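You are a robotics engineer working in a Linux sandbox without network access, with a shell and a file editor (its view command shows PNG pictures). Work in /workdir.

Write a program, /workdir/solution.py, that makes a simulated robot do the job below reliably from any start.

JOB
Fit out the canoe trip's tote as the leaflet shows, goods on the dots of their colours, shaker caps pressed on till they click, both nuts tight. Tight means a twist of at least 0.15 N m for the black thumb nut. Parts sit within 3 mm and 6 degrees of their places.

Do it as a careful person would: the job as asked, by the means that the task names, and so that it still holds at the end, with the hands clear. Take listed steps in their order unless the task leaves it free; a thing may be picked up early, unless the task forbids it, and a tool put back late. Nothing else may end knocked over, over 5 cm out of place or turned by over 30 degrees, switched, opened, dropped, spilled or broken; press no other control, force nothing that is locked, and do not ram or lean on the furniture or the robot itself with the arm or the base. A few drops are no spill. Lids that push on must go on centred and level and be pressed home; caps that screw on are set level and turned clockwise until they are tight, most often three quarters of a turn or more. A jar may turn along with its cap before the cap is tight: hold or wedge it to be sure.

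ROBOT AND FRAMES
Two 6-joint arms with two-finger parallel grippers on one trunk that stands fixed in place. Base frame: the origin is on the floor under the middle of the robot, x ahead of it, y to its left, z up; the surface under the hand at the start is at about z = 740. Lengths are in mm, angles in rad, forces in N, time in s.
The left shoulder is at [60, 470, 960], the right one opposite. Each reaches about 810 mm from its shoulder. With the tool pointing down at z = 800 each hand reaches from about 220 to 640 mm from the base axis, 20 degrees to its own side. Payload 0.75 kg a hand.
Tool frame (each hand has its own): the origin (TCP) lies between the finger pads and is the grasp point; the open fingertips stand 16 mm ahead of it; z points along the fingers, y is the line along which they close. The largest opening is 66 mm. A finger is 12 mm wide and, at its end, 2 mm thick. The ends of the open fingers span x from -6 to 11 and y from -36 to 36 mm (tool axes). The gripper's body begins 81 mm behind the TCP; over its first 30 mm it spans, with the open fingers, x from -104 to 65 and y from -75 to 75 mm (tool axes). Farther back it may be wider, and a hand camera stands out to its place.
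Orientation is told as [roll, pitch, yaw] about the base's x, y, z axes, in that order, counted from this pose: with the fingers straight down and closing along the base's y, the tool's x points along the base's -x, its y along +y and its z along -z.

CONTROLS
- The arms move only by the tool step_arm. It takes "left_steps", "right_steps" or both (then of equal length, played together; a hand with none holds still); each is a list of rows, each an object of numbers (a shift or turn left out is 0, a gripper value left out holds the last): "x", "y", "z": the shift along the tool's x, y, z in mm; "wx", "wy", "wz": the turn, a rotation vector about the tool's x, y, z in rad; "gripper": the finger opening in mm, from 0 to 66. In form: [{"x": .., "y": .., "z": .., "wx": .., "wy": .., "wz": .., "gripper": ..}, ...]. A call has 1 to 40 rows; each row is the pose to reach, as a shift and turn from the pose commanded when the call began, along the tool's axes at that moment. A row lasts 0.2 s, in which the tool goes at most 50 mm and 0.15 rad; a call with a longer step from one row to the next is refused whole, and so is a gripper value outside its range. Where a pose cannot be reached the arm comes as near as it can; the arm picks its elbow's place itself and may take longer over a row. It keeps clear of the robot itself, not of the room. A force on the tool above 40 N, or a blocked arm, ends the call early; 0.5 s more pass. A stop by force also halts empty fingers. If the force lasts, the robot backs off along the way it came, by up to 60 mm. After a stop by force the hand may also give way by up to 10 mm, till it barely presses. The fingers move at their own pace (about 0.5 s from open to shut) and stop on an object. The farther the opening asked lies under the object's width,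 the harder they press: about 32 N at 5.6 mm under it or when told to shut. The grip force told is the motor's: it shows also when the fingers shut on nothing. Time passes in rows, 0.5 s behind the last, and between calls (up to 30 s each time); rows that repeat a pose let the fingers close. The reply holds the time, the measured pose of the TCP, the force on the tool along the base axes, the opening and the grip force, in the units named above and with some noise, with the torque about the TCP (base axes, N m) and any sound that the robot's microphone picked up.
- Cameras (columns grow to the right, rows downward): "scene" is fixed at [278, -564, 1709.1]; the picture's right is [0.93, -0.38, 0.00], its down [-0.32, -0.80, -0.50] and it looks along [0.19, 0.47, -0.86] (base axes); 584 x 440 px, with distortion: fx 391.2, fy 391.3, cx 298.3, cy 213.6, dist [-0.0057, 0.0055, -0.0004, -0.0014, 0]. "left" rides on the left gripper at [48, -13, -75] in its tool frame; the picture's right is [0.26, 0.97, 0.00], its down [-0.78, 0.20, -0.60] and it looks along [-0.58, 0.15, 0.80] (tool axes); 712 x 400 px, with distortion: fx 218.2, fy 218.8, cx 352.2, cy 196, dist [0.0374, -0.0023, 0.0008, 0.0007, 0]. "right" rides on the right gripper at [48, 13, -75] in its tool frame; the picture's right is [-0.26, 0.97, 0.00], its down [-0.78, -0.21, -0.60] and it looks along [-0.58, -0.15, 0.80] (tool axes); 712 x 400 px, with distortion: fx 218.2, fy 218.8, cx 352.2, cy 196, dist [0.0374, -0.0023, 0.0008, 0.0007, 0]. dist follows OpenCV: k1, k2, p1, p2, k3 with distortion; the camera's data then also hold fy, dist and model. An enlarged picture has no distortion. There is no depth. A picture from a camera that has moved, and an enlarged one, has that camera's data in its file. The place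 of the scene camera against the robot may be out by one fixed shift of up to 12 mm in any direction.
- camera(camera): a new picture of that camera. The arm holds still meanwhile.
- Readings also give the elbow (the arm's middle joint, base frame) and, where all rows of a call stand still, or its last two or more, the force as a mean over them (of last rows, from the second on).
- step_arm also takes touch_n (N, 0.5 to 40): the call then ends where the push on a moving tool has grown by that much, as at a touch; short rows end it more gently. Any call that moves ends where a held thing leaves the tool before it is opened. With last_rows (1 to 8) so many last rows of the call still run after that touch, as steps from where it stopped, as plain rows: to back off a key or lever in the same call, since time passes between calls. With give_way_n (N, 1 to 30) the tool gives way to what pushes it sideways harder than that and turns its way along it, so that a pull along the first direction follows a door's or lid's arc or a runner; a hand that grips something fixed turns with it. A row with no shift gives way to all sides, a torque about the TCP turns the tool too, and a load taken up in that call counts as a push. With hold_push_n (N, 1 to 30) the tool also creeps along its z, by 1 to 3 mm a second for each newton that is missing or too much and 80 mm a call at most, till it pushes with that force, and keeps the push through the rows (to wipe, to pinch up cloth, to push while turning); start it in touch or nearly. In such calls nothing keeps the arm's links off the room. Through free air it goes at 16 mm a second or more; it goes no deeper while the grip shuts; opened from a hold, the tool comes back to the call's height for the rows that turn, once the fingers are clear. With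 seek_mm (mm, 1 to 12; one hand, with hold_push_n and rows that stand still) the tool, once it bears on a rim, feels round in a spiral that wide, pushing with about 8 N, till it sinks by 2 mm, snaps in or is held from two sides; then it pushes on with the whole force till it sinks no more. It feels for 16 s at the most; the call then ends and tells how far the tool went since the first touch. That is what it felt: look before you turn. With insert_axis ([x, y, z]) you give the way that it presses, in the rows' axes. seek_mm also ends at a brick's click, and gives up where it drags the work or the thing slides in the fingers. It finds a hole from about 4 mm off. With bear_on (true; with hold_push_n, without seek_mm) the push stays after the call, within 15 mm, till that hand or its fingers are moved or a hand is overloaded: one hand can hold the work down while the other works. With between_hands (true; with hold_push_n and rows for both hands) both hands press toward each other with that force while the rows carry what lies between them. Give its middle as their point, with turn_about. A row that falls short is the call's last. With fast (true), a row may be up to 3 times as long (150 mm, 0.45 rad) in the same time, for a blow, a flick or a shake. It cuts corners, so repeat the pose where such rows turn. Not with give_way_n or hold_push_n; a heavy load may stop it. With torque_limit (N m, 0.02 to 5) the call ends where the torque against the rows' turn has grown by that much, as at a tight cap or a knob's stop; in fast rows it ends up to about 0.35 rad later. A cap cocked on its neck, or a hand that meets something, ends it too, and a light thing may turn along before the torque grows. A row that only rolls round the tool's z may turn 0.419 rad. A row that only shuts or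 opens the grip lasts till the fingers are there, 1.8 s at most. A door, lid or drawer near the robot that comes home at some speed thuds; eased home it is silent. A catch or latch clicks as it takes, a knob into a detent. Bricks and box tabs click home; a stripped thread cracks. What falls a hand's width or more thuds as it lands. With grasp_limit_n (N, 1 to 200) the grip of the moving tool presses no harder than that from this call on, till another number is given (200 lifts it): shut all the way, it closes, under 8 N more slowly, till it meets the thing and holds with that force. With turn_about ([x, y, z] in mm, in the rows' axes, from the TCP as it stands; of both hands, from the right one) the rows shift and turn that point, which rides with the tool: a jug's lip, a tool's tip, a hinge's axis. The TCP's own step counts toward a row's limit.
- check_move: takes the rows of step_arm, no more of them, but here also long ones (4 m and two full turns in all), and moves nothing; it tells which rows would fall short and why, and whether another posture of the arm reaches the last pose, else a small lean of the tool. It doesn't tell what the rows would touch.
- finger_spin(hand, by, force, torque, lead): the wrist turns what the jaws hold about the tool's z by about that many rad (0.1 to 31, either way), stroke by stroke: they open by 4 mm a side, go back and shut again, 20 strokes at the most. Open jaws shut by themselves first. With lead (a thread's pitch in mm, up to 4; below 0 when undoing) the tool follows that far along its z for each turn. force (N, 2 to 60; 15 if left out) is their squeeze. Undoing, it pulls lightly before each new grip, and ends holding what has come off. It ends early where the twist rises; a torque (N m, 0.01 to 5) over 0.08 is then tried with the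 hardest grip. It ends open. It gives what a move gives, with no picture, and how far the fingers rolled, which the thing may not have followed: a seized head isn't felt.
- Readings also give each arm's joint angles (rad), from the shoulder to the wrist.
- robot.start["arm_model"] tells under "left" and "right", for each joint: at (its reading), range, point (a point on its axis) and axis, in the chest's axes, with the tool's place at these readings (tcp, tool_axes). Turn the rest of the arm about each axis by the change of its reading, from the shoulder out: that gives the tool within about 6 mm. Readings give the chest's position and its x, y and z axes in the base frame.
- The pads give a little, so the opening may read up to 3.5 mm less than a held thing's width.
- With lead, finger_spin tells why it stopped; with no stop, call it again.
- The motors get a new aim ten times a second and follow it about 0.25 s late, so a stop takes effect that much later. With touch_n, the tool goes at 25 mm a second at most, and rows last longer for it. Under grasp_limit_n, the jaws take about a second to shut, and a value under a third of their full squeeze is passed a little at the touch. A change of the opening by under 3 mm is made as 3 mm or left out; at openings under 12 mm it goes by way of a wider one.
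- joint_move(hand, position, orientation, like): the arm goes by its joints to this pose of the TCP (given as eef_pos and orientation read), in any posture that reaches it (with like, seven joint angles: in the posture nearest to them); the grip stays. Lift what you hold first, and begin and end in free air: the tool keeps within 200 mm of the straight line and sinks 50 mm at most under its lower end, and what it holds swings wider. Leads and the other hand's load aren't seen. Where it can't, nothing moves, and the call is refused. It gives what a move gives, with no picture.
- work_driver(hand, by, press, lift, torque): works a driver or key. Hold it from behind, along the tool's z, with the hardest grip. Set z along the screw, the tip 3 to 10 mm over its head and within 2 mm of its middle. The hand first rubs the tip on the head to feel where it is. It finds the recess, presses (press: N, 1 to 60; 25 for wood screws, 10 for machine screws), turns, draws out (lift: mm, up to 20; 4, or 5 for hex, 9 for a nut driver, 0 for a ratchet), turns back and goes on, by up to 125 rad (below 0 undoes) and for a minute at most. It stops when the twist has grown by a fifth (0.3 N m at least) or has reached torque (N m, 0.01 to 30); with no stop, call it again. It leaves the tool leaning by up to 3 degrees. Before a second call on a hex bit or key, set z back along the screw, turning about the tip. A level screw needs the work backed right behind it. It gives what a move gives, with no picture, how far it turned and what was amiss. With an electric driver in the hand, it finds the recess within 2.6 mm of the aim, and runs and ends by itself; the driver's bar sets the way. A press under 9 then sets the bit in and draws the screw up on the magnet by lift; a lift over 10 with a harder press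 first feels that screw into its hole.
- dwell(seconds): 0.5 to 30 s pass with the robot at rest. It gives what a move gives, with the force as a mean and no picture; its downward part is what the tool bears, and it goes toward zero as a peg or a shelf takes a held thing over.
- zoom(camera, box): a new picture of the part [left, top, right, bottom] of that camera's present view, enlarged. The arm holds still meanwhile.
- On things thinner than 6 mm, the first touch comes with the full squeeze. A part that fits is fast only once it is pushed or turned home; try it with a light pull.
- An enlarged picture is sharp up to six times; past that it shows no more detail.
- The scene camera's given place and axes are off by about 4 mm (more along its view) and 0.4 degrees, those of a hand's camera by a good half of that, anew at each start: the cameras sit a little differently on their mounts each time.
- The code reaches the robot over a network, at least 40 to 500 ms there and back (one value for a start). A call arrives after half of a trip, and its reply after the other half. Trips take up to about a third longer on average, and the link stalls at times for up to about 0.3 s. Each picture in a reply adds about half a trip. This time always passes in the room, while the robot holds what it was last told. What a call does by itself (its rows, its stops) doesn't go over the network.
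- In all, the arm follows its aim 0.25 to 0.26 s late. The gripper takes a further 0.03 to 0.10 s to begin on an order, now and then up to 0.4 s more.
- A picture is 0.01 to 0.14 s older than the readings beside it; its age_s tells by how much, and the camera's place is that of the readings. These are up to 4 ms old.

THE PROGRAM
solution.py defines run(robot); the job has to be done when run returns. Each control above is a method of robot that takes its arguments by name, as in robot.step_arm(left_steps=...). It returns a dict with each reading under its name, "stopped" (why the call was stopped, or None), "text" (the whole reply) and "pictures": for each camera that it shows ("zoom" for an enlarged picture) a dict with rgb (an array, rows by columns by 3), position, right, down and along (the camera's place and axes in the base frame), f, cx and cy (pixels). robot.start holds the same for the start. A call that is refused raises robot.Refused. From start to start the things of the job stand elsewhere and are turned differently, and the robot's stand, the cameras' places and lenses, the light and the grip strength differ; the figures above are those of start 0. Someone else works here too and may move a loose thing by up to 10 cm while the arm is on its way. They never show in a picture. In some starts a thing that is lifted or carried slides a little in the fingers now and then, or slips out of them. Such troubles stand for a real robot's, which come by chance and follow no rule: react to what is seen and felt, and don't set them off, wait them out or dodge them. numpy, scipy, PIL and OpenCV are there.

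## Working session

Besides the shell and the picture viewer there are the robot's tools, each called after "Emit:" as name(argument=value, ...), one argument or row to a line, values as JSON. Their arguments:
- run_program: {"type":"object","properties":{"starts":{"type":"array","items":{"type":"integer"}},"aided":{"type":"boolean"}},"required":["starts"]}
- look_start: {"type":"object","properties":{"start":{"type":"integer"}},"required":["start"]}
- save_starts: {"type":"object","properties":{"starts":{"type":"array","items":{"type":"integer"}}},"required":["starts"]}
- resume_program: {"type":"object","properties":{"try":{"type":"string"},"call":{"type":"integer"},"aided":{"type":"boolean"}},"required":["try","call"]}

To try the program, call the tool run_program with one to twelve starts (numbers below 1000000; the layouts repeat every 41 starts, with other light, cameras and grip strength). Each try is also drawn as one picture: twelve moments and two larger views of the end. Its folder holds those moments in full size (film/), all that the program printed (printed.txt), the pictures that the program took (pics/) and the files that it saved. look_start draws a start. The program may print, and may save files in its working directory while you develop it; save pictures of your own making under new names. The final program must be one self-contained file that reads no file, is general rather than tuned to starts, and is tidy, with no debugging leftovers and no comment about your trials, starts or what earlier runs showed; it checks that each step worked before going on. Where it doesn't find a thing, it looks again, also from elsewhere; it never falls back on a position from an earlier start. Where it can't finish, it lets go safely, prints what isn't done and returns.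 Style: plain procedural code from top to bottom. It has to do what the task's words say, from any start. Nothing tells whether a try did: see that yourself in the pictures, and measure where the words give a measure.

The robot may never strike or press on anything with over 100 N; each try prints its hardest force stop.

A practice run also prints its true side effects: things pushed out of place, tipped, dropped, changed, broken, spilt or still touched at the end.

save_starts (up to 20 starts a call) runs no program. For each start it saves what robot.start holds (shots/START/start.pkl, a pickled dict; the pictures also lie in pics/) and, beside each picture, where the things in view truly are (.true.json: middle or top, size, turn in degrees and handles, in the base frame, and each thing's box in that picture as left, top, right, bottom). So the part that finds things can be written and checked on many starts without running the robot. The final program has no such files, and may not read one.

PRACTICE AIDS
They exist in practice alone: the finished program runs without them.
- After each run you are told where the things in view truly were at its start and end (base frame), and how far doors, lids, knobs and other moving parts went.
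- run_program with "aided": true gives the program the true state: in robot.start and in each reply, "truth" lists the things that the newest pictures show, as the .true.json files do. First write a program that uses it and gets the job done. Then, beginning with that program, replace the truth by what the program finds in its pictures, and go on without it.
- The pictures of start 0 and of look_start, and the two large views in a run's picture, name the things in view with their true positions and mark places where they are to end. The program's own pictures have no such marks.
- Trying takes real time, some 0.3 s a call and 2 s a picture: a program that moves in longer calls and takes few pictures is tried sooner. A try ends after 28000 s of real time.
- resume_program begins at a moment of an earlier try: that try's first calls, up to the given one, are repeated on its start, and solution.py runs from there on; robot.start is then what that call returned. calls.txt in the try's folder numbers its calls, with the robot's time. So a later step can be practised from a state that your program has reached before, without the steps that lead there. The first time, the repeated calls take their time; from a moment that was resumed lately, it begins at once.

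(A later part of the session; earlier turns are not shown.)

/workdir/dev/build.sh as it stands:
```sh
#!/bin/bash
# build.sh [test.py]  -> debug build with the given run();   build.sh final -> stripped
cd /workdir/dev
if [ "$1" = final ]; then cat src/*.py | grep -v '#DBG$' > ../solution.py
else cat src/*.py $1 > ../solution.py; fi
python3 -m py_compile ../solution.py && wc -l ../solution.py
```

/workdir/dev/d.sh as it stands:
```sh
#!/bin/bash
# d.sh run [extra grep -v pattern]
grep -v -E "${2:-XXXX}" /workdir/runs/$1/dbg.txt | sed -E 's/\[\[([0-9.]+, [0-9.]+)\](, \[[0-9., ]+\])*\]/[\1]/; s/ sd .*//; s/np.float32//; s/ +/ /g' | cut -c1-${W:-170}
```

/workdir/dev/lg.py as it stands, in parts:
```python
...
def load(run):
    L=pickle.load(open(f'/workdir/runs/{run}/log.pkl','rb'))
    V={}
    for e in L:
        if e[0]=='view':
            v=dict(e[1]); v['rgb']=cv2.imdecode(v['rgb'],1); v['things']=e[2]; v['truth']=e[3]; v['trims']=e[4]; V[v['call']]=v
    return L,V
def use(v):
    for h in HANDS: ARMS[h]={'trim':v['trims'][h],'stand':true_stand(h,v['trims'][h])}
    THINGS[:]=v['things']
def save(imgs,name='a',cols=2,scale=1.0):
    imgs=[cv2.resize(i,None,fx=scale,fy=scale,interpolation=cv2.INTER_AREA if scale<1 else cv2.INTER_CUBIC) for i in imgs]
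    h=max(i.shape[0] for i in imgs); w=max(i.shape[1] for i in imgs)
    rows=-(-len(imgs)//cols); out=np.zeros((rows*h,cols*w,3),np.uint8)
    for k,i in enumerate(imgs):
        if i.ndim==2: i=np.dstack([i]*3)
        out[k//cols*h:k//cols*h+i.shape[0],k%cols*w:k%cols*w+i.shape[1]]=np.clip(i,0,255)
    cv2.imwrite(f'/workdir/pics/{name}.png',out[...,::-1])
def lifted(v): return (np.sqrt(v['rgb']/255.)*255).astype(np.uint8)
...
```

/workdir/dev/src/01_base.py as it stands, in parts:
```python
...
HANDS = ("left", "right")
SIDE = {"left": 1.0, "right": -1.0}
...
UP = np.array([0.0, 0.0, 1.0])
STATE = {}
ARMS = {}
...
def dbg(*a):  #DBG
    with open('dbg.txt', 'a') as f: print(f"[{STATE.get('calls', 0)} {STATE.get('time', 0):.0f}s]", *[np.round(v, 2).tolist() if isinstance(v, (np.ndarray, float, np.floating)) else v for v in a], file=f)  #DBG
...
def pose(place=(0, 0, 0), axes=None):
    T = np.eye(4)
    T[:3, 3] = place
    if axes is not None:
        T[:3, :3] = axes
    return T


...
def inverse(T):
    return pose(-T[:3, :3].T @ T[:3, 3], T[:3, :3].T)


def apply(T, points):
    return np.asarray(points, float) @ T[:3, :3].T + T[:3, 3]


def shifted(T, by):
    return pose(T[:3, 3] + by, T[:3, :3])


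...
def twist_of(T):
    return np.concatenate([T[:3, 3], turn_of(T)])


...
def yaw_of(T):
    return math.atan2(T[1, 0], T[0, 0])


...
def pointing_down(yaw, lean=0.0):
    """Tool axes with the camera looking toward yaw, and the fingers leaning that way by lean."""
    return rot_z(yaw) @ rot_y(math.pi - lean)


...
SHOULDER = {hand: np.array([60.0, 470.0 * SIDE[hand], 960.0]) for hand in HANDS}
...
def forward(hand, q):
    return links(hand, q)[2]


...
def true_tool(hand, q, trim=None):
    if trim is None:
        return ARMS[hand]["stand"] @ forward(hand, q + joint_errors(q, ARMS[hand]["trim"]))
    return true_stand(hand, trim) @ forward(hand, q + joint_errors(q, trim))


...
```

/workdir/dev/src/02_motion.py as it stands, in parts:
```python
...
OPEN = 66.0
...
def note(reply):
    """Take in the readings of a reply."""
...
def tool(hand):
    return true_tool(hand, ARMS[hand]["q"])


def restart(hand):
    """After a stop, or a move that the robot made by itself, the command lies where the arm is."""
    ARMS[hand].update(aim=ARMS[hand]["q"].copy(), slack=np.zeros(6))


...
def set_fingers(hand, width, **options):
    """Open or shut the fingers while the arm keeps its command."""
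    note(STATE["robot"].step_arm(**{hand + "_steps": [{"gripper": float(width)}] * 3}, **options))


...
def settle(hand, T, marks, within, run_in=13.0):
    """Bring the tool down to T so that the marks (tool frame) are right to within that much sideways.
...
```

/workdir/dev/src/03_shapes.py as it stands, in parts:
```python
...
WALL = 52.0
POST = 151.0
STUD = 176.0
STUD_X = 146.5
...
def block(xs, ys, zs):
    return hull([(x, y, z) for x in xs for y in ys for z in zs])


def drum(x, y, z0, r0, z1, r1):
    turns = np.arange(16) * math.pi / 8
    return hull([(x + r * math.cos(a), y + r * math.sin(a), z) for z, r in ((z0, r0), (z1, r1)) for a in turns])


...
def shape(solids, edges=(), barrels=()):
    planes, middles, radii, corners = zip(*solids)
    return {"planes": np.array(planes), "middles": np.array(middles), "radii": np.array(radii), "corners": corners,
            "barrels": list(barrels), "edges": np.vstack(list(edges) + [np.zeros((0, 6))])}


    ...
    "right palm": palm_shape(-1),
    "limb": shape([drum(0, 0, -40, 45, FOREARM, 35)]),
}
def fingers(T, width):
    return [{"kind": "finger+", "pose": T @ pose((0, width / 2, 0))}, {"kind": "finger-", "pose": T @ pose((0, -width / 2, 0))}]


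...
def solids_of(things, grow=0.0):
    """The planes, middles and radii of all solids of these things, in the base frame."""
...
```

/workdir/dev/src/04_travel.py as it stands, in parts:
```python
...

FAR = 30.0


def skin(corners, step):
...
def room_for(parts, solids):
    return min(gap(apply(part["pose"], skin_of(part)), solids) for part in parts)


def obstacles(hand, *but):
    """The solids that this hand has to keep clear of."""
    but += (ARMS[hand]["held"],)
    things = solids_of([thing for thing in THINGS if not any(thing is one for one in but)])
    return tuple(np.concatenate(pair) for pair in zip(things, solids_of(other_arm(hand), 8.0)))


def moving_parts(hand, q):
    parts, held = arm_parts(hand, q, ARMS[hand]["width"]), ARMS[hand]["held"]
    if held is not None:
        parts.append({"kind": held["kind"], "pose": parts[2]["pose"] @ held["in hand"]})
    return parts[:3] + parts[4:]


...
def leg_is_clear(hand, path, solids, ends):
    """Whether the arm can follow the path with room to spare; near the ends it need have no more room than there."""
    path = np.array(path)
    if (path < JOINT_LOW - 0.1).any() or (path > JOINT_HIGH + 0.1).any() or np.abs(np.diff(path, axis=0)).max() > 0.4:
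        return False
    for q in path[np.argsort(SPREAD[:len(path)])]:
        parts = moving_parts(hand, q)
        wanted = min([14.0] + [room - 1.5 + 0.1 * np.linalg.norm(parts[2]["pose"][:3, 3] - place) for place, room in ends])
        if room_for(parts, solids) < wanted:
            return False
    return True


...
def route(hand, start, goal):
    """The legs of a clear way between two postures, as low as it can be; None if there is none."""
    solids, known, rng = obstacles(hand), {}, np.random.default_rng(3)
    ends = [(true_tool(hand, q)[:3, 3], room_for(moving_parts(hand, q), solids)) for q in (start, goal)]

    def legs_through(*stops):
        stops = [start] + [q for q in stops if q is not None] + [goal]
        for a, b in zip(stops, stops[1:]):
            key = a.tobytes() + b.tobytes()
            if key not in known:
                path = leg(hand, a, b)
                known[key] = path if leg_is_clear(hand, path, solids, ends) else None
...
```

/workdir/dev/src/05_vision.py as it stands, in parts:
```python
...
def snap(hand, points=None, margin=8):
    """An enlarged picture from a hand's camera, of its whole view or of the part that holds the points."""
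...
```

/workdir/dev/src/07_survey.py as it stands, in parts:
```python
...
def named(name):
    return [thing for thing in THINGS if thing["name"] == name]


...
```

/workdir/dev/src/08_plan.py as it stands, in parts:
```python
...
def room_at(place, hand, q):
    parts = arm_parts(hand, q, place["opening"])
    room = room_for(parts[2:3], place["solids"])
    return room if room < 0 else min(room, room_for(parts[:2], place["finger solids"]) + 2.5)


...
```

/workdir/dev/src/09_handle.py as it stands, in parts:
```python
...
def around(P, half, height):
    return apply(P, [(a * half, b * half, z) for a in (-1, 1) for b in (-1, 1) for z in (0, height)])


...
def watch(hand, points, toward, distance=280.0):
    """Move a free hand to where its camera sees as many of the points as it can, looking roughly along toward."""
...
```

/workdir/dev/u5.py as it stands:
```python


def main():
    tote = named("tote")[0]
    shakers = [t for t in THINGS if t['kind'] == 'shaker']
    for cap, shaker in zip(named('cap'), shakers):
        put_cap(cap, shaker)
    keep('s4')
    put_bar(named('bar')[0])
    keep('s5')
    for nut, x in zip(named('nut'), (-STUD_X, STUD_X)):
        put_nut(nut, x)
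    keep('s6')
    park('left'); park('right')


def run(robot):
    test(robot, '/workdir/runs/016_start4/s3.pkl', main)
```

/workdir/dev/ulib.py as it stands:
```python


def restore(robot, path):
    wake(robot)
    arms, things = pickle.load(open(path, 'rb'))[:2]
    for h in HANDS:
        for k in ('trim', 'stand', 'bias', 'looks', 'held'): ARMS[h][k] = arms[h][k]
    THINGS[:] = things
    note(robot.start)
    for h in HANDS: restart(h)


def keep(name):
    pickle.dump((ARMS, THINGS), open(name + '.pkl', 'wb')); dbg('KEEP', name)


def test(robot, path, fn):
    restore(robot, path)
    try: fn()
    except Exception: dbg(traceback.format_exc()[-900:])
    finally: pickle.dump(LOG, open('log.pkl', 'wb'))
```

View /workdir/runs/025_start4/film.png

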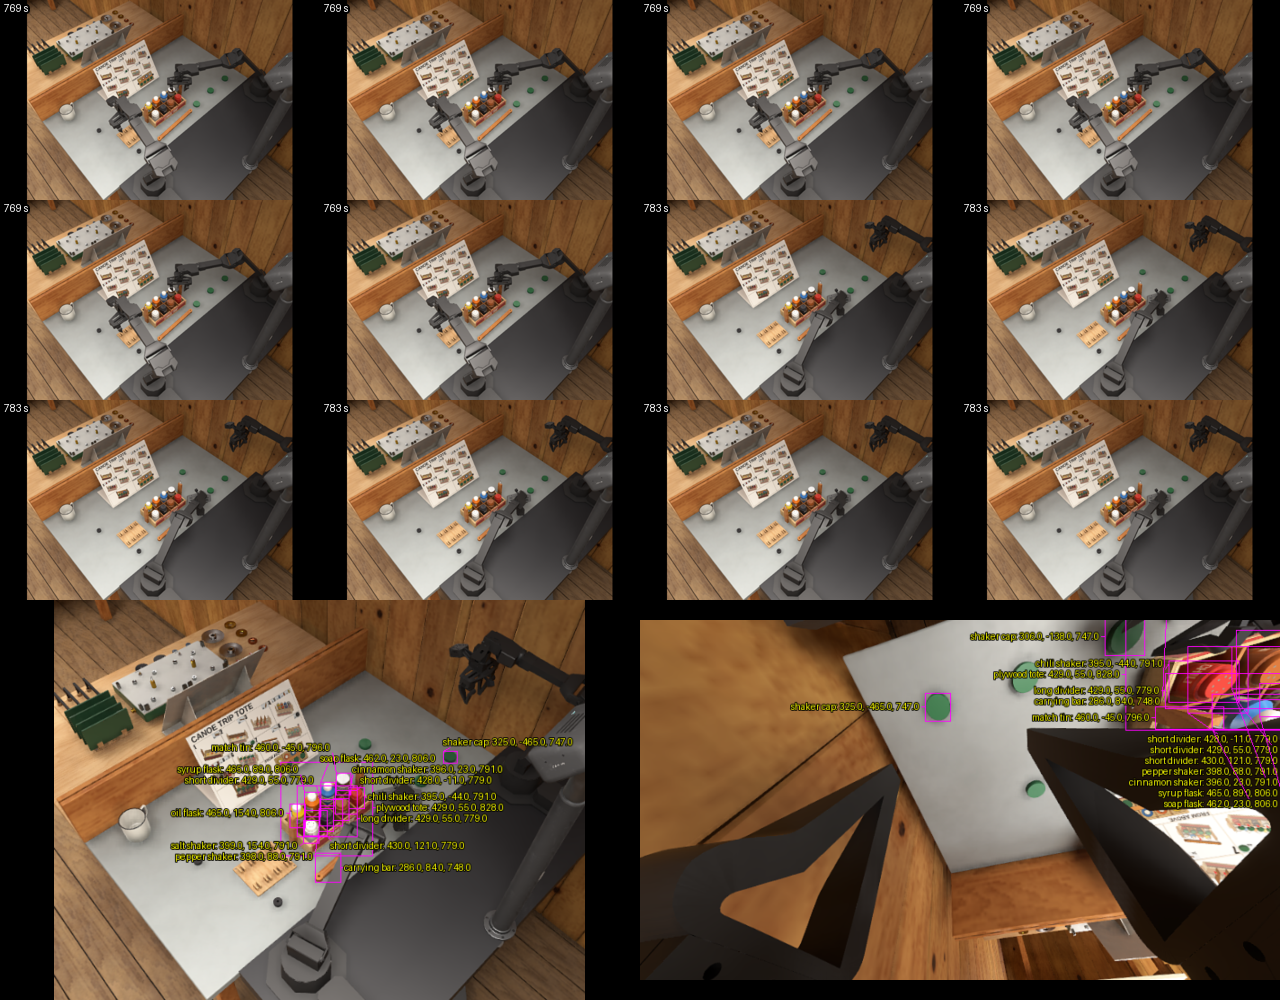

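```bash
cd /workdir; cat > dev/u6.py <<'EOF'


def ask(hand, T):
    start = inverse(forward(hand, ARMS[hand]['aim']))
    rows = [dict(zip(("x", "y", "z", "wx", "wy", "wz"), map(float, twist_of(start @ U)))) for U in (shifted(T, 150 * UP), T)]
    r = STATE['robot'].check_move(**{hand + '_steps': rows})
    return r['text']


def main():
    hand = 'left'
    dbg(ask(hand, pose((150, 100, 780), pointing_down(0))))
    dbg(ask(hand, pose((350, 100, 780), pointing_down(0))))
    def bis(f, a, b):
        for _ in range(7):
            m = (a + b) / 2
            if 'body' in ask(hand, f(m)): a = m
            else: b = m
        return b
    for y in (100, 250):
        dbg('z', y, bis(lambda z: pose((120, y, z), pointing_down(0)), 760, 950))
    for y in (0, 200, 470, 650):
        for z in (755, 800):
            for yaw in (0, 1.57):
                dbg('x', y, z, yaw, bis(lambda x: pose((x, y, z), pointing_down(yaw)), 120, 376))


def run(robot):
    test(robot, '/workdir/runs/014_start4/state2.pkl', main)
EOF
dev/build.sh "ulib.py u6.py"
```

```text
1741 ../solution.py
```

Emit:
resume_program(
  try="014_start4",
  call=82,
)

```text
start 4: the program ran to its end; ended at 137 s after 128 calls; force stops 0; side effects: none; picture: runs/026_start4/film.png
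truly, at the start (base frame, mm): plywood tote middle [429.0, 55.0, 828.0], turned -91.0 degrees; long divider middle [420.0, 270.0, 778.0], turned 0.0 degrees; short divider middle [420.0, 310.0, 778.0], turned 0.0 degrees; short divider middle [420.0, 350.0, 778.0], turned 0.0 degrees; short divider middle [420.0, 390.0, 778.0], turned 0.0 degrees; salt shaker middle [436.0, -265.0, 782.0], turned -25.0 degrees; pepper shaker middle [588.0, 95.0, 782.0], turned -56.0 degrees; cinnamon shaker middle [677.0, -338.0, 782.0], turned 11.0 degrees; chili shaker middle [536.0, -208.0, 782.0], turned -29.0 degrees; oil flask middle [368.0, -390.0, 797.0], turned 2.0 degrees; syrup flask middle [462.0, -141.0, 797.0], turned -5.0 degrees; soap flask middle [508.0, -364.0, 797.0], turned -173.0 degrees; match tin middle [648.0, -190.0, 787.0], turned -157.0 degrees; carrying bar middle [286.0, 84.0, 748.0], turned 93.0 degrees; shaker cap middle [306.0, -138.0, 747.0], turned -161.0 degrees; shaker cap middle [325.0, -465.0, 747.0], turned -172.0 degrees
truly, at the end (base frame, mm): plywood tote middle [429.0, 55.0, 828.0], turned -91.0 degrees; long divider middle [420.0, 270.0, 778.0], turned 0.0 degrees; short divider middle [420.0, 310.0, 778.0], turned 0.0 degrees; short divider middle [420.0, 350.0, 778.0], turned 0.0 degrees; short divider middle [420.0, 390.0, 778.0], turned 0.0 degrees; salt shaker middle [436.0, -265.0, 782.0], turned -25.0 degrees; pepper shaker middle [588.0, 95.0, 782.0], turned -56.0 degrees; cinnamon shaker middle [677.0, -338.0, 782.0], turned 11.0 degrees; chili shaker middle [536.0, -208.0, 782.0], turned -29.0 degrees; oil flask middle [368.0, -390.0, 797.0], turned 2.0 degrees; syrup flask middle [462.0, -141.0, 797.0], turned -5.0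 degrees; soap flask middle [508.0, -364.0, 797.0], turned -173.0 degrees; match tin middle [648.0, -190.0, 787.0], turned -157.0 degrees; carrying bar middle [286.0, 84.0, 748.0], turned 93.0 degrees; shaker cap middle [306.0, -138.0, 747.0], turned -161.0 degrees; shaker cap middle [325.0, -465.0, 747.0], turned -172.0 degrees
```

```bash
cd /workdir; W=300 dev/d.sh 026_start4
```

```text
[1 124s] left hand would fall short: row 2 (row 2: the arm would meet the robot's body; short by 69.0 mm and 0.0 rad; no clear posture reaches the last pose from here)
[1 124s] every row is in reach
[1 124s] z 100 846.09
[1 124s] z 250 849.06
[1 124s] x 0 755 0 230.0
[1 124s] x 0 755 1.57 234.0
[1 124s] x 0 800 0 192.0
[1 124s] x 0 800 1.57 226.0
[1 124s] x 200 755 0 232.0
[1 124s] x 200 755 1.57 232.0
[1 124s] x 200 800 0 190.0
[1 124s] x 200 800 1.57 224.0
[1 124s] x 470 755 0 232.0
[1 124s] x 470 755 1.57 240.0
[1 124s] x 470 800 0 220.0
[1 124s] x 470 800 1.57 236.0
[1 124s] x 650 755 0 198.0
[1 124s] x 650 755 1.57 160.0
[1 124s] x 650 800 0 188.0
[1 124s] x 650 800 1.57 122.0
```

```bash
cd /workdir/dev; cat > ed.py <<'EOF'
def sub(f,a,b):
    f='/workdir/dev/src/'+f if '/' not in f else f
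    s=open(f).read(); assert s.count(a)>=1,(f,a); open(f,'w').write(s.replace(a,b,1))
def cut(f,a,b,new):
    f='/workdir/dev/src/'+f
    s=open(f).read(); i=s.index(a); j=s.index(b,i+1) if b else len(s); open(f,'w').write(s[:i]+new+s[j:])
EOF
python3 - <<'EOF'
from ed import *
sub('03_shapes.py','''    "limb": shape''','''    "base": shape([block((-300, 168), (-585, 585), (700, 830))] + [drum(x, y, 830, 100, 960, 100) for x, y, _ in SHOULDER.values()]),
    "limb": shape''')
sub('04_travel.py','FAR = 30.0\n','FAR = 30.0\nBASE = solids_of([{"kind": "base", "pose": np.eye(4)}])\n')
sub('04_travel.py','''def obstacles(hand''','''def off_base(hand, q):
    """How far the hand stays from the robot's own base, both truly and as the arm's controller reckons it."""
    tools = [T for T in (forward(hand, q), true_tool(hand, q)) if T[0, 3] < 430]
    return min([room_for(fingers(T, OPEN) + [{"kind": hand + " palm", "pose": T}], BASE) for T in tools], default=FAR)


def obstacles(hand''')
sub('04_travel.py','if room_for(parts, solids) < wanted:','if min(room_for(parts, solids), off_base(hand, q)) < wanted:')
sub('04_travel.py','room_for(moving_parts(hand, q), solids)) for q in (start, goal)]','min(room_for(moving_parts(hand, q), solids), off_base(hand, q)))\n            for q in (start, goal)]')
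sub('08_plan.py','''    room = room_for(parts[2:3], place["solids"])
''','''    room = min(room_for(parts[2:3], place["solids"]), off_base(hand, q) - 4)
''')
EOF
./build.sh "ulib.py u5.py"
```

```text
1739 ../solution.py
```

Emit:
resume_program(
  try="016_start4",
  call=445,
)

```text
start 4: the program ran to its end; ended at 1625 s after 225 calls; force stops 0; side effects: none; picture: runs/027_start4/film.png
truly, at the start (base frame, mm): plywood tote middle [429.0, 55.0, 828.0], turned -91.0 degrees; long divider middle [420.0, 270.0, 778.0], turned 0.0 degrees; short divider middle [420.0, 310.0, 778.0], turned 0.0 degrees; short divider middle [420.0, 350.0, 778.0], turned 0.0 degrees; short divider middle [420.0, 390.0, 778.0], turned 0.0 degrees; salt shaker middle [436.0, -265.0, 782.0], turned -25.0 degrees; pepper shaker middle [588.0, 95.0, 782.0], turned -56.0 degrees; cinnamon shaker middle [677.0, -338.0, 782.0], turned 11.0 degrees; chili shaker middle [536.0, -208.0, 782.0], turned -29.0 degrees; oil flask middle [368.0, -390.0, 797.0], turned 2.0 degrees; syrup flask middle [462.0, -141.0, 797.0], turned -5.0 degrees; soap flask middle [508.0, -364.0, 797.0], turned -173.0 degrees; match tin middle [648.0, -190.0, 787.0], turned -157.0 degrees; carrying bar middle [286.0, 84.0, 748.0], turned 93.0 degrees; shaker cap middle [306.0, -138.0, 747.0], turned -161.0 degrees; shaker cap middle [325.0, -465.0, 747.0], turned -172.0 degrees
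truly, at the end (base frame, mm): plywood tote middle [422.0, 57.0, 828.0], turned -90.0 degrees; long divider middle [422.0, 57.0, 779.0], turned -90.0 degrees; short divider middle [422.0, -9.0, 779.0], turned 0.0 degrees; short divider middle [422.0, 57.0, 779.0], turned 0.0 degrees; short divider middle [422.0, 123.0, 779.0], turned 0.0 degrees; salt shaker middle [390.0, 156.0, 791.0], turned 36.0 degrees; pepper shaker middle [392.0, 91.0, 791.0], turned -65.0 degrees; cinnamon shaker middle [389.0, 23.0, 791.0], turned 52.0 degrees; chili shaker middle [390.0, -43.0, 791.0], turned -49.0 degrees; oil flask middle [456.0, 156.0, 806.0], turned 57.0 degrees; syrup flask middle [457.0, 91.0, 806.0], turned -5.0 degrees; soap flask middle [455.0, 25.0, 806.0], turned -133.0 degrees; match tin middle [455.0, -43.0, 796.0], turned -137.0 degrees; carrying bar middle [423.0, 56.0, 898.0], turned 90.0 degrees; shaker cap middle [390.0, 156.0, 831.0], turned -99.0 degrees; shaker cap middle [392.0, 91.0, 831.0], turned -52.0 degrees
```

```bash
cd /workdir; W=200 dev/d.sh 027_start4 "other|fit "
```

```text
[1 770s] plan cap left 1.16 24.0 None [395.78, 155.2]
[11 792s] settle left 5 0.37 [-0.66]
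[12 799s] gripped cap 46.7 [-0.5, 0.39, 1.07, 0.19, -0.28, 0.13]
[15 806s] held cap [0.91, 174.0] slid [-0.07, 0.32, 0.08, -0.04, -0.11, 0.03]
[15 806s] upright salt shaker 0.7099999785423279 279 [-0.39, -0.18, 0.35]
[18 812s] settle left 2 0.29 [1.07]
[19 814s] lower -0.21 [0.35, -0.53, -0.21, 0.02, -0.18, -0.1] [0.0, 0.1, 1.0] 46.7
[20 816s] press 14 [-0.73, 0.95, -1.6] [2.8, -0.4, 17.1]
[21 817s] !! left ['heard: snap']
[21 817s] press 18 [-1.05, 1.42, -2.3] [4.2, -2.9, 20.1]
[22 819s] snap True
[26 823s] upright salt shaker 0.75 302 [-0.06, 0.7, -0.15]
[26 823s] at [-99.24, -32.55, 9.58]
[26 823s] plan cap right 0.28 -0.0 None [393.71, -42.95]
[33 837s] settle right 2 0.44 [0.21]
[34 839s] gripped cap 46.2 [-0.37, 0.44, 0.09, 0.13, -0.15, 0.21]
[37 848s] held cap [0.84, 173.0] slid [-0.43, -0.11, -0.39, -0.0, 0.27, -0.0]
[37 848s] upright chili shaker 0.7900000214576721 81 [0.17, 0.03, 0.03]
[40 853s] settle right 2 0.54 [0.47]
[41 855s] lower 0.97 [0.91, -0.47, 0.97, -0.1, 0.0, -0.15] [0.5, -0.7, 4.0] 46.2
[42 857s] press 14 [-0.33, -0.68, -0.8] [2.5, 1.3, 16.5]
[43 858s] !! right ['heard: snap']
[43 858s] press 18 [-0.63, -1.17, -1.78] [-1.2, -1.4, 19.8]
[44 860s] snap True
[48 864s] upright chili shaker 0.7699999809265137 212 [0.87, -0.02, 0.21]
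[48 864s] at [99.94, -32.06, 9.27]
[48 864s] plan cap right 0.96 -24.0 None [396.15, 88.38]
[54 876s] settle right 2 0.41 [1.5]
[55 878s] gripped cap 46.0 [0.41, 0.07, -1.35, -0.01, 0.02, -0.0]
[58 887s] held cap [0.86, 108.0] slid [0.3, 0.3, 0.49, -0.04, -0.0, -0.0]
[58 887s] upright pepper shaker 0.0 0 [0.0, 0.0, 0.0]
[66 903s] settle right 7 0.33 [1.45]
[67 904s] lower 2.78 [-3.08, 0.09, 2.77, -0.01, 0.7, 0.03] [1.1, 3.4, 7.0] 46.0
[68 906s] !! right ['heard: snap']
[68 906s] press 14 [-1.32, -1.9, -1.83] [-2.5, -4.8, 17.5]
[69 908s] snap True
[73 912s] upright pepper shaker 0.6100000143051147 120 [2.66, 2.19, 0.02]
[73 912s] at [-34.43, -29.56, 9.23]
[73 912s] plan cap right 0.31 6.0 None [394.95, 23.62]
[79 926s] settle right 1 0.89 [-0.9]
[80 928s] gripped cap 46.5 [0.4, 0.41, 2.07, 0.3, -0.09, -0.02]
[83 935s] held cap [0.83, 195.0] slid [0.32, -0.17, -0.45, 0.01, -0.08, -0.01]
[83 935s] upright cinnamon shaker 0.5899999737739563 209 [-0.04, -0.07, 0.23]
[87 942s] settle right 3 0.46 [1.18]
[88 944s] lower 0.58 [-0.68, 0.33, 0.58, -0.09, 0.1, -0.16] [1.1, 0.3, 0.5] 46.5
[89 946s] press 14 [-1.12, -1.54, -1.18] [5.4, 6.5, 17.0]
[90 947s] press 18 [-1.16, -1.5, -1.58] [3.9, 5.0, 18.2]
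[91 949s] !! right ['heard: snap']
[91 949s] press 22 [-1.06, -1.6, -3.18] [4.6, 6.5, 23.3]
[92 951s] snap True
[96 955s] upright cinnamon shaker 0.7699999809265137 233 [-0.65, -0.46, -0.05]
[96 955s] at [33.39, -33.35, 9.55]
[96 955s] KEEP s4
[96 955s] plan bar left 0.02 -0.0 None [427.18, 55.48]
[105 973s] settle left 3 0.63 [-0.5]
[106 980s] gripped bar 23.0 [0.6, 0.29, 1.09, 0.37, 0.07, -0.04]
[113 999s] held bar [0.85, 290.0] slid [1.01, -0.58, -1.6, -0.07, -0.15, -0.11]
[119 1012s] settle left 6 0.17 [0.32, 0.32]
[120 1012s] KEEP bar
[121 1014s] lower 21 23.3 [0.49, 0.31, 23.3, 0.09, -0.16, 0.1] [4.6, -5.2, -0.6]
[123 1015s] lower 16 16.31 [0.5, 0.05, 16.31, -0.14, -0.29, 0.13] [6.0, -8.1, 0.4]
[125 1016s] lower 8 5.21 [0.13, -0.33, 5.21, -0.14, -0.29, 0.17] [6.3, -7.2, 0.3]
[127 1018s] lower -3 0.27 [1.17, 0.17, 0.27, 0.11, -0.56, 0.31] [2.6, -1.4, 5.8]
[130 1021s] KEEP s5
[130 1021s] plan nut left 0.23 -0.0 None [429.53, 203.74]
[150 1061s] settle left 14 1.15 [0.76]
[151 1063s] gripped nut 26.9 [-0.69, -0.06, 0.45, 0.05, -0.12, 0.05]
[154 1069s] held nut [0.9, 153.0] slid [0.21, 0.33, 0.14, -0.05, -0.35, 0.01]
[166 1093s] settle left 11 0.61 [0.14]
[167 1094s] lower 8 9.43 [0.89, 0.54, 9.43, -0.14, 0.01, -0.31] [0.4, 0.3, 3.6]
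[168 1095s] lower 6 9.13 [0.81, 0.59, 9.13, -0.14, 0.01, -0.31] [-0.8, 0.0, 6.6]
[168 1095s] KEEP nut-146
[169 1185s] spin ['fingers rolled: 7.069', 'strokes: 6'] None [1.52, 5.35, -2.88, -2.29, 0.56, -132.86] 66.0 [0.06, 0.02, 0.03]
[170 1251s] spin ['fingers rolled: 9.425', 'strokes: 8'] None [0.59, 5.17, -2.07, -2.32, 0.55, -131.02] 41.4 [0.0, 0.06, 0.05]
[171 1318s] spin ['fingers rolled: 4.276', 'strokes: 4', 'stopped: the grip shut on nothing'] the grip shut on nothing [7.82, 9.43, -3.98, 0.81, 0.88, -134.02] 0.0 [0.05, 0.09, -0.03]
[173 1321s] plan nut left 0.0 -0.0 True [258.47, 25.18]
[187 1351s] settle left 8 0.33 [-0.01]
[188 1353s] gripped nut 26.7 [0.74, -0.65, 1.3, 0.05, 0.09, 0.2]
[191 1360s] held nut [0.74, 165.0] slid [0.0, 0.35, 0.04, -0.1, -0.5, -0.01]
[195 1366s] plan nut right 0.22 -0.0 None [426.49, -90.52]
[211 1399s] settle right 10 0.57 [-0.14]
[212 1401s] gripped nut 26.2 [1.56, 1.19, 3.31, 0.08, 0.47, 0.11]
[215 1407s] held nut [0.89, 160.0] slid [-1.29, -0.12, -0.09, 0.09, -0.78, 0.01]
[218 1413s] settle right 2 0.41 [0.92]
[219 1414s] lower 8 7.74 [0.53, -0.74, 7.73, -0.21, -0.17, -0.08] [1.9, 0.0, 3.6]
[220 1415s] lower 6 7.74 [0.65, -0.82, 7.73, -0.22, -0.17, -0.08] [2.5, 0.8, 6.0]
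[220 1415s] KEEP nut146
[221 1485s] spin ['fingers rolled: 5.463', 'strokes: 5'] None [-5.0, 1.69, 1.55, 6.1, -1.37, 157.19] 66.0 [-0.04, 0.0, 0.05]
[222 1549s] spin ['fingers rolled: 2.81', 'strokes: 3'] None [-5.62, 6.12, -2.43, 6.35, -2.1, 151.28] 66.0 [-0.03, -0.02, 0.06]
[223 1618s] spin ['fingers rolled: 0.297', 'strokes: 1', 'stopped: the grip shut on nothing'] the grip shut on nothing [-7.04, 6.31, -16.63, 6.17, -1.99, 160.97] 31.5 [0.06, -0.09, 0.16]
[225 1620s] KEEP s6
```

```bash
cd /workdir; cat > /tmp/v.py <<'EOF'
import sys; sys.path.insert(0,'/workdir/dev')
from lg import *
L,V=load('027_start4')
ims=[]
for c,v in V.items():
    if c in (111,113,120,122,128,154): use(v); ims.append(lifted(v))
    print(c,v['hand'],end=';')
save(ims,cols=2,scale=0.9)
EOF
python3 /tmp/v.py
```

```text
5 left;15 left;26 left;30 right;37 right;48 right;51 right;58 right;73 right;77 right;83 right;96 right;100 left;109 left;111 right;113 right;120 right;122 right;124 right;126 right;128 right;134 left;154 left;177 left;191 left;199 right;215 right;
```

View /workdir/runs/027_start4/film.png

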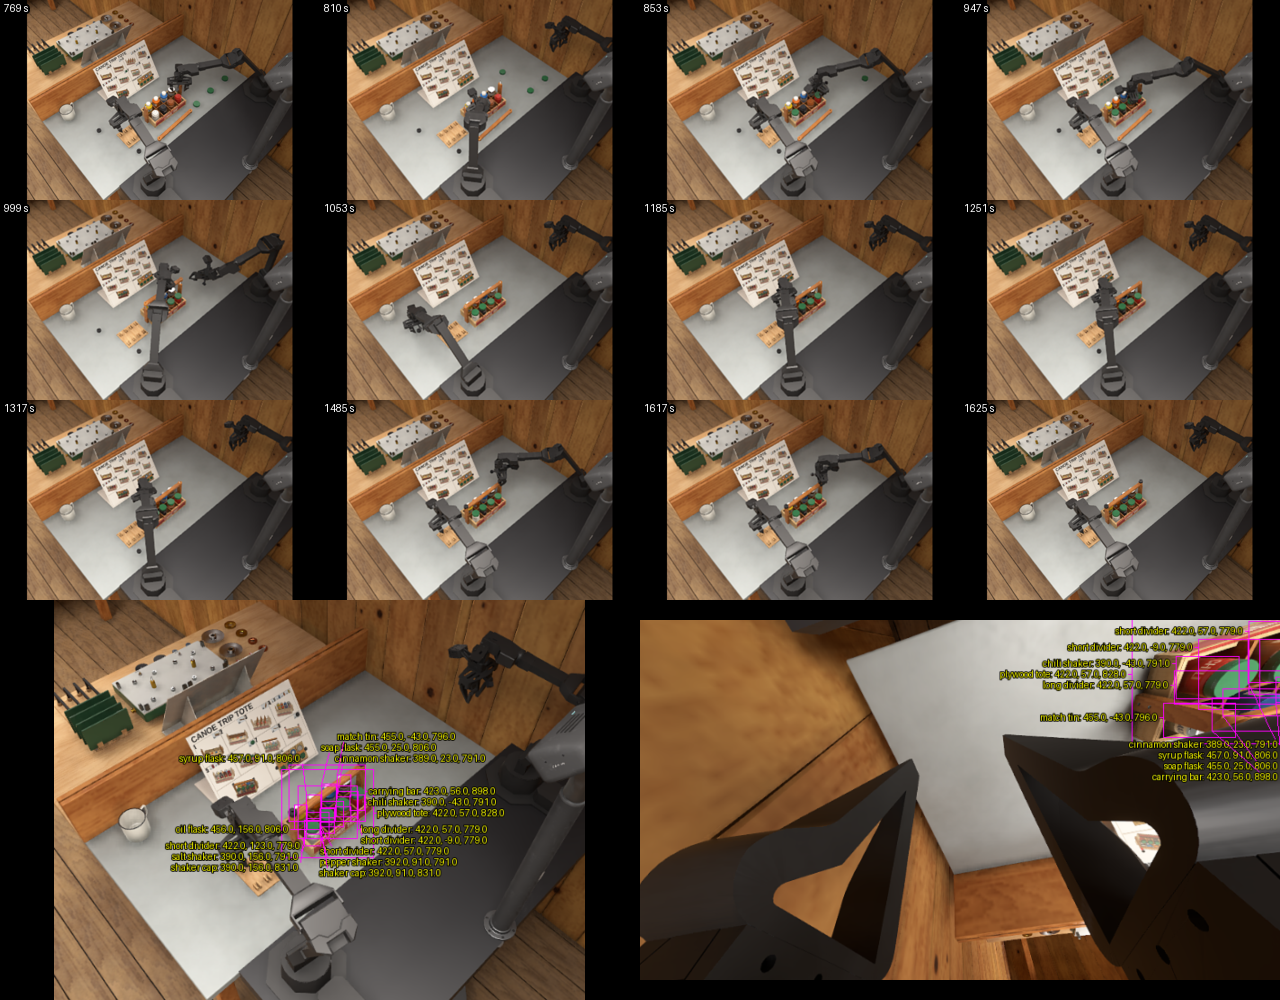

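View /workdir/pics/a.png

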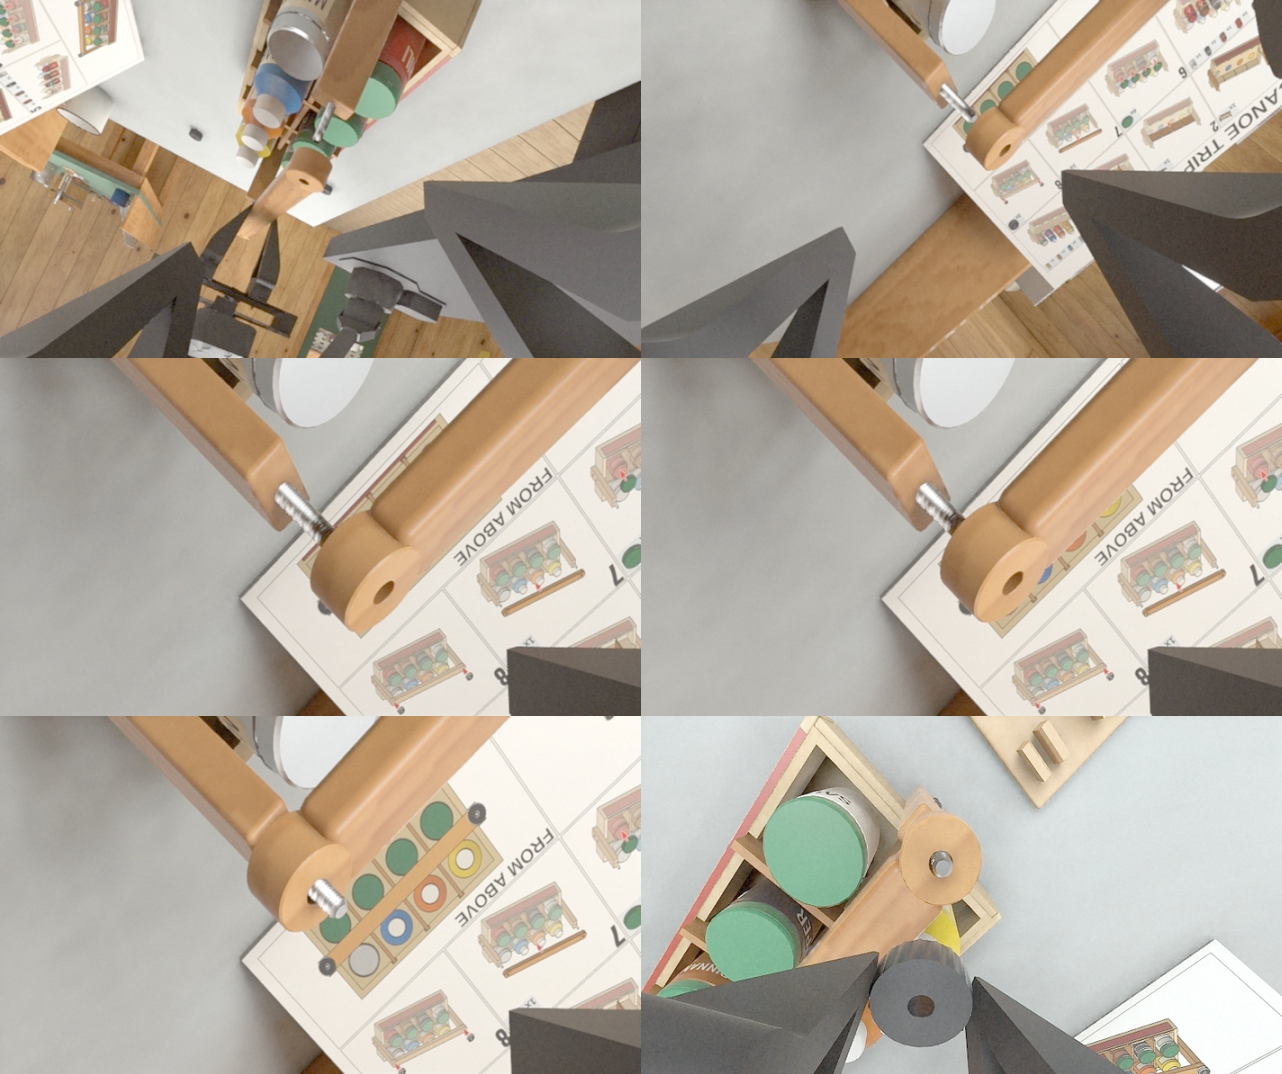

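```bash
cd /workdir/dev; python3 - <<'EOF'
from ed import *
sub('./ulib.py','''    for h in HANDS: restart(h)
''','''    for h in HANDS:
        restart(h)
        if np.abs(arms[h]['q'] - ARMS[h]['q']).max() < 0.01: ARMS[h].update(aim=arms[h]['aim'], slack=arms[h]['slack'])
        else: dbg('state differs', h)
''')
sub('03_shapes.py','POST = 151.0','POST = 150.0')
EOF
cat > u6.py <<'EOF'


def roll(hand, by, step=0.4, **options):
    arm = ARMS[hand]
    count = int(abs(by) / step) + 1
    reply = note(STATE['robot'].step_arm(**{hand + '_steps': [{'wz': by * (k + 1) / count} for k in range(count)]}, **options))
    extra = [l for l in reply['text'].split('\n') if not l.startswith(('time_s', 'left_', 'right_', 'chest')) and 'joints allow' not in l]
    if extra: dbg('  !!', extra)
    if reply['stopped']: restart(hand)
    else: arm['aim'] = arm['aim'] + (0, 0, 0, 0, 0, -SIDE[hand] * by)
    return reply['stopped']


def main():
    hand = 'left'; arm = ARMS[hand]; tote = named('tote')[0]; nut = arm['held']
    P = tote['pose'] @ pose((-STUD_X, 0, POST + 16))
    marks = around(P, 15, 25)
    def say(*a): dbg(*a, apply(tool(hand), (0, 0, 10)) - P[:3, 3], 'q5', arm['q'][5], 'F', arm['force'], 'M', arm['torque'][2], 'w', arm['width'])
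    say('start')
    watch('right', marks, 2 * P[:3, 1], 230)
    snap('right', marks, 5)
    for k in range(14):
        by = 2.75 + SIDE[hand] * arm['aim'][5]
        stop = roll(hand, by, torque_limit=0.15)
        say('cw', by)
        if k in (0, 1, 5, 9) or stop: snap('right', marks, 5)
        if stop: break
        set_fingers(hand, 36)
        arm['held'] = None
        roll(hand, -5.5)
        if k in (0, 3, 6):
            settle(hand, pose(P[:3, 3] + (0, 0, 14 - k), pointing_down(yaw_of(tool(hand)) + math.pi)) @ pose((0, 0, -10)), [(0, 0, 10)], 0.6)
        say('back')
        set_fingers(hand, 0, grasp_limit_n=10)
    keep('tight')
    set_fingers(hand, 36); roll(hand, -1.0); set_fingers(hand, 0, grasp_limit_n=200)
    say('regrip')
    for k in range(14):
        roll(hand, 0.02); say('more')
        if abs(arm['torque'][2]) > 0.35: break
    for k in range(14):
        roll(hand, -0.02); say('less')


def run(robot):
    test(robot, '/workdir/runs/027_start4/nut-146.pkl', main)
EOF
./build.sh "ulib.py u6.py"
```

```text
1770 ../solution.py
```

Emit:
resume_program(
  try="027_start4",
  call=612,
)

```text
start 4: the program ran to its end; ended at 1215 s after 72 calls; force stops 0; side effects: tb nut0 is still touched; picture: runs/028_start4/film.png
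truly, at the start (base frame, mm): plywood tote middle [429.0, 55.0, 828.0], turned -91.0 degrees; long divider middle [420.0, 270.0, 778.0], turned 0.0 degrees; short divider middle [420.0, 310.0, 778.0], turned 0.0 degrees; short divider middle [420.0, 350.0, 778.0], turned 0.0 degrees; short divider middle [420.0, 390.0, 778.0], turned 0.0 degrees; salt shaker middle [436.0, -265.0, 782.0], turned -25.0 degrees; pepper shaker middle [588.0, 95.0, 782.0], turned -56.0 degrees; cinnamon shaker middle [677.0, -338.0, 782.0], turned 11.0 degrees; chili shaker middle [536.0, -208.0, 782.0], turned -29.0 degrees; oil flask middle [368.0, -390.0, 797.0], turned 2.0 degrees; syrup flask middle [462.0, -141.0, 797.0], turned -5.0 degrees; soap flask middle [508.0, -364.0, 797.0], turned -173.0 degrees; match tin middle [648.0, -190.0, 787.0], turned -157.0 degrees; carrying bar middle [286.0, 84.0, 748.0], turned 93.0 degrees; shaker cap middle [306.0, -138.0, 747.0], turned -161.0 degrees; shaker cap middle [325.0, -465.0, 747.0], turned -172.0 degrees
truly, at the end (base frame, mm): plywood tote middle [426.0, 57.0, 828.0], turned -89.0 degrees; long divider middle [426.0, 57.0, 779.0], turned -89.0 degrees; short divider middle [426.0, -8.0, 779.0], turned 1.0 degrees; short divider middle [425.0, 58.0, 779.0], turned 1.0 degrees; short divider middle [425.0, 123.0, 779.0], turned 1.0 degrees; salt shaker middle [392.0, 156.0, 791.0], turned 37.0 degrees; pepper shaker middle [396.0, 92.0, 791.0], turned -64.0 degrees; cinnamon shaker middle [393.0, 24.0, 791.0], turned 53.0 degrees; chili shaker middle [395.0, -43.0, 791.0], turned -48.0 degrees; oil flask middle [459.0, 157.0, 806.0], turned 58.0 degrees; syrup flask middle [460.0, 92.0, 806.0], turned -5.0 degrees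; soap flask middle [459.0, 26.0, 806.0], turned -132.0 degrees; match tin middle [460.0, -42.0, 796.0], turned -137.0 degrees; carrying bar middle [426.0, 57.0, 898.0], turned 91.0 degrees; shaker cap middle [392.0, 156.0, 831.0], turned -98.0 degrees; shaker cap middle [396.0, 92.0, 831.0], turned -51.0 degrees
```

```bash
cd /workdir; W=200 dev/d.sh 028_start4 "other|fit "; cat > /tmp/v.py <<'EOF'
import sys; sys.path.insert(0,'/workdir/dev')
from lg import *
L,V=load(sys.argv[1])
save([lifted(v)[:,150:560] for v in V.values()][:8],cols=4,scale=0.75)
EOF
python3 /tmp/v.py 028_start4
```

```text
[1 1095s] start [1.14, -1.33, 18.52] q5 -0.4 F [-0.7, 0.1, 6.2] M 0.06 w 26.9
[4 1101s] cw 2.36 [-0.76, 0.51, 15.65] q5 -2.75 F [-3.2, 1.8, 8.4] M 0.04 w 26.9
[8 1110s] settle left 1 0.47 [-0.52]
[8 1110s] back [0.35, 0.32, 13.48] q5 2.73 F [0.1, -0.8, 2.1] M 0.04 w 35.9
[10 1115s] cw 5.48 [0.0, 0.29, 11.9] q5 -2.75 F [1.5, -0.5, 1.4] M 0.03 w 26.7
[13 1120s] back [-0.68, 1.84, 10.52] q5 2.72 F [-0.8, 0.3, 0.2] M -0.03 w 35.6
[15 1125s] cw 5.5 [-2.01, 0.85, 9.83] q5 -2.75 F [0.2, -0.9, 1.5] M 0.11 w 27.4
[17 1130s] back [-0.69, 1.73, 9.83] q5 2.72 F [-0.7, -0.6, 0.2] M -0.02 w 36.3
[19 1135s] cw 5.5 [-2.04, 1.0, 8.74] q5 -2.74 F [-1.4, -0.2, -0.1] M 0.05 w 26.9
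[25 1148s] settle left 4 0.66 [0.47]
[25 1148s] back [0.65, 0.13, 11.47] q5 2.73 F [0.6, -1.2, 1.3] M 0.04 w 35.9
[27 1153s] cw 5.48 [0.3, 0.22, 9.89] q5 -2.74 F [2.7, -1.2, 6.8] M 0.06 w 27.4
[29 1159s] back [-0.95, 1.02, 8.41] q5 2.73 F [-0.1, 0.4, 0.4] M -0.05 w 36.3
[31 1164s] cw 5.5 [-1.67, 0.87, 7.71] q5 -2.74 F [0.4, -0.8, 1.0] M 0.09 w 27.1
[34 1169s] back [-1.1, 1.77, 7.42] q5 2.73 F [-0.3, 0.2, 0.0] M -0.06 w 36.1
[36 1174s] cw 5.5 [-0.66, 0.56, 6.91] q5 -2.74 F [-1.0, -1.7, -0.5] M 0.03 w 26.7
[39 1181s] settle left 1 0.59 [0.76]
[39 1181s] back [-0.22, 0.55, 8.76] q5 2.73 F [0.4, -1.3, 1.3] M 0.07 w 35.6
[41 1188s] !! ['stopped in row 14 (left hand): the held thing left the tool; the commanded pose is now the measured one']
[41 1188s] cw 5.48 [10.17, 4.19, 8.59] q5 -2.45 F [1.6, 0.0, 0.1] M -0.02 w 4.6
[42 1188s] KEEP tight
[45 1192s] regrip [12.66, 10.42, 8.31] q5 -1.46 F [2.1, 0.5, 0.8] M -0.01 w 0.0
[46 1193s] more [12.67, 10.34, 8.3] q5 -1.47 F [2.9, 1.0, 1.4] M 0.05 w 0.0
[47 1194s] more [12.76, 10.22, 8.31] q5 -1.48 F [3.5, 0.2, 0.5] M 0.09 w 0.0
[48 1195s] more [12.79, 10.04, 8.3] q5 -1.51 F [2.6, -0.2, 1.5] M 0.05 w 0.0
[49 1196s] more [12.79, 10.02, 8.1] q5 -1.52 F [2.5, 0.8, 2.5] M 0.07 w 0.0
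[50 1196s] more [12.8, 9.83, 8.1] q5 -1.54 F [2.5, 0.0, 1.4] M 0.03 w 0.0
[51 1197s] more [12.91, 9.61, 8.09] q5 -1.57 F [1.1, 0.1, 1.6] M 0.04 w 0.0
[52 1198s] more [12.71, 9.61, 8.19] q5 -1.59 F [2.1, 1.3, 0.0] M 0.07 w 0.0
[53 1199s] more [12.72, 9.51, 8.19] q5 -1.61 F [2.1, -0.3, -0.2] M 0.02 w 0.0
[54 1200s] more [12.51, 9.53, 8.29] q5 -1.63 F [0.0, 1.2, -1.7] M 0.04 w 0.0
[55 1200s] more [12.71, 9.42, 8.39] q5 -1.65 F [2.1, 0.2, 0.2] M 0.07 w 0.0
[56 1201s] more [12.72, 9.22, 8.39] q5 -1.67 F [3.4, 0.2, 0.1] M 0.03 w 0.0
[57 1202s] more [12.6, 9.21, 8.4] q5 -1.69 F [1.1, -0.5, -0.6] M 0.05 w 0.0
[58 1203s] more [12.62, 8.72, 8.59] q5 -1.71 F [2.9, 0.3, 0.4] M 0.04 w 0.0
[59 1204s] more [12.41, 8.81, 8.69] q5 -1.72 F [-0.2, 2.0, -0.4] M 0.03 w 0.0
[60 1205s] less [12.41, 8.91, 8.79] q5 -1.72 F [0.0, 1.6, 0.3] M -0.07 w 0.0
[61 1206s] less [12.63, 8.62, 8.79] q5 -1.7 F [1.0, 0.4, 0.9] M -0.04 w 0.0
[62 1206s] less [12.62, 8.73, 8.79] q5 -1.68 F [2.0, 0.1, 0.4] M -0.07 w 0.0
[63 1207s] less [12.73, 8.85, 8.78] q5 -1.65 F [1.8, 0.8, -0.8] M -0.03 w 0.0
[64 1208s] less [12.75, 8.95, 8.77] q5 -1.64 F [1.3, 0.7, 0.6] M -0.11 w 0.0
[65 1209s] less [12.74, 8.94, 8.78] q5 -1.62 F [0.6, 1.4, 0.6] M -0.08 w 0.0
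[66 1210s] less [12.73, 9.06, 8.78] q5 -1.6 F [1.9, 2.2, 1.1] M -0.06 w 0.0
[67 1210s] less [12.73, 9.05, 8.78] q5 -1.59 F [1.2, 1.5, 1.1] M -0.12 w 0.0
[68 1211s] less [12.84, 9.25, 8.78] q5 -1.56 F [1.5, 1.1, 1.6] M -0.08 w 0.0
[69 1212s] less [12.73, 9.24, 8.78] q5 -1.55 F [1.1, 2.2, 0.0] M -0.1 w 0.0
[70 1213s] less [12.73, 9.36, 8.68] q5 -1.52 F [2.2, 1.7, 0.3] M -0.07 w 0.0
[71 1214s] less [12.62, 9.35, 8.68] q5 -1.5 F [2.1, 2.8, 0.4] M -0.07 w 0.0
[72 1214s] less [12.61, 9.43, 8.69] q5 -1.48 F [0.8, 1.6, -0.1] M -0.12 w 0.0
[73 1215s] less [12.73, 9.54, 8.68] q5 -1.46 F [0.2, 1.6, 0.4] M -0.03 w 0.0
```

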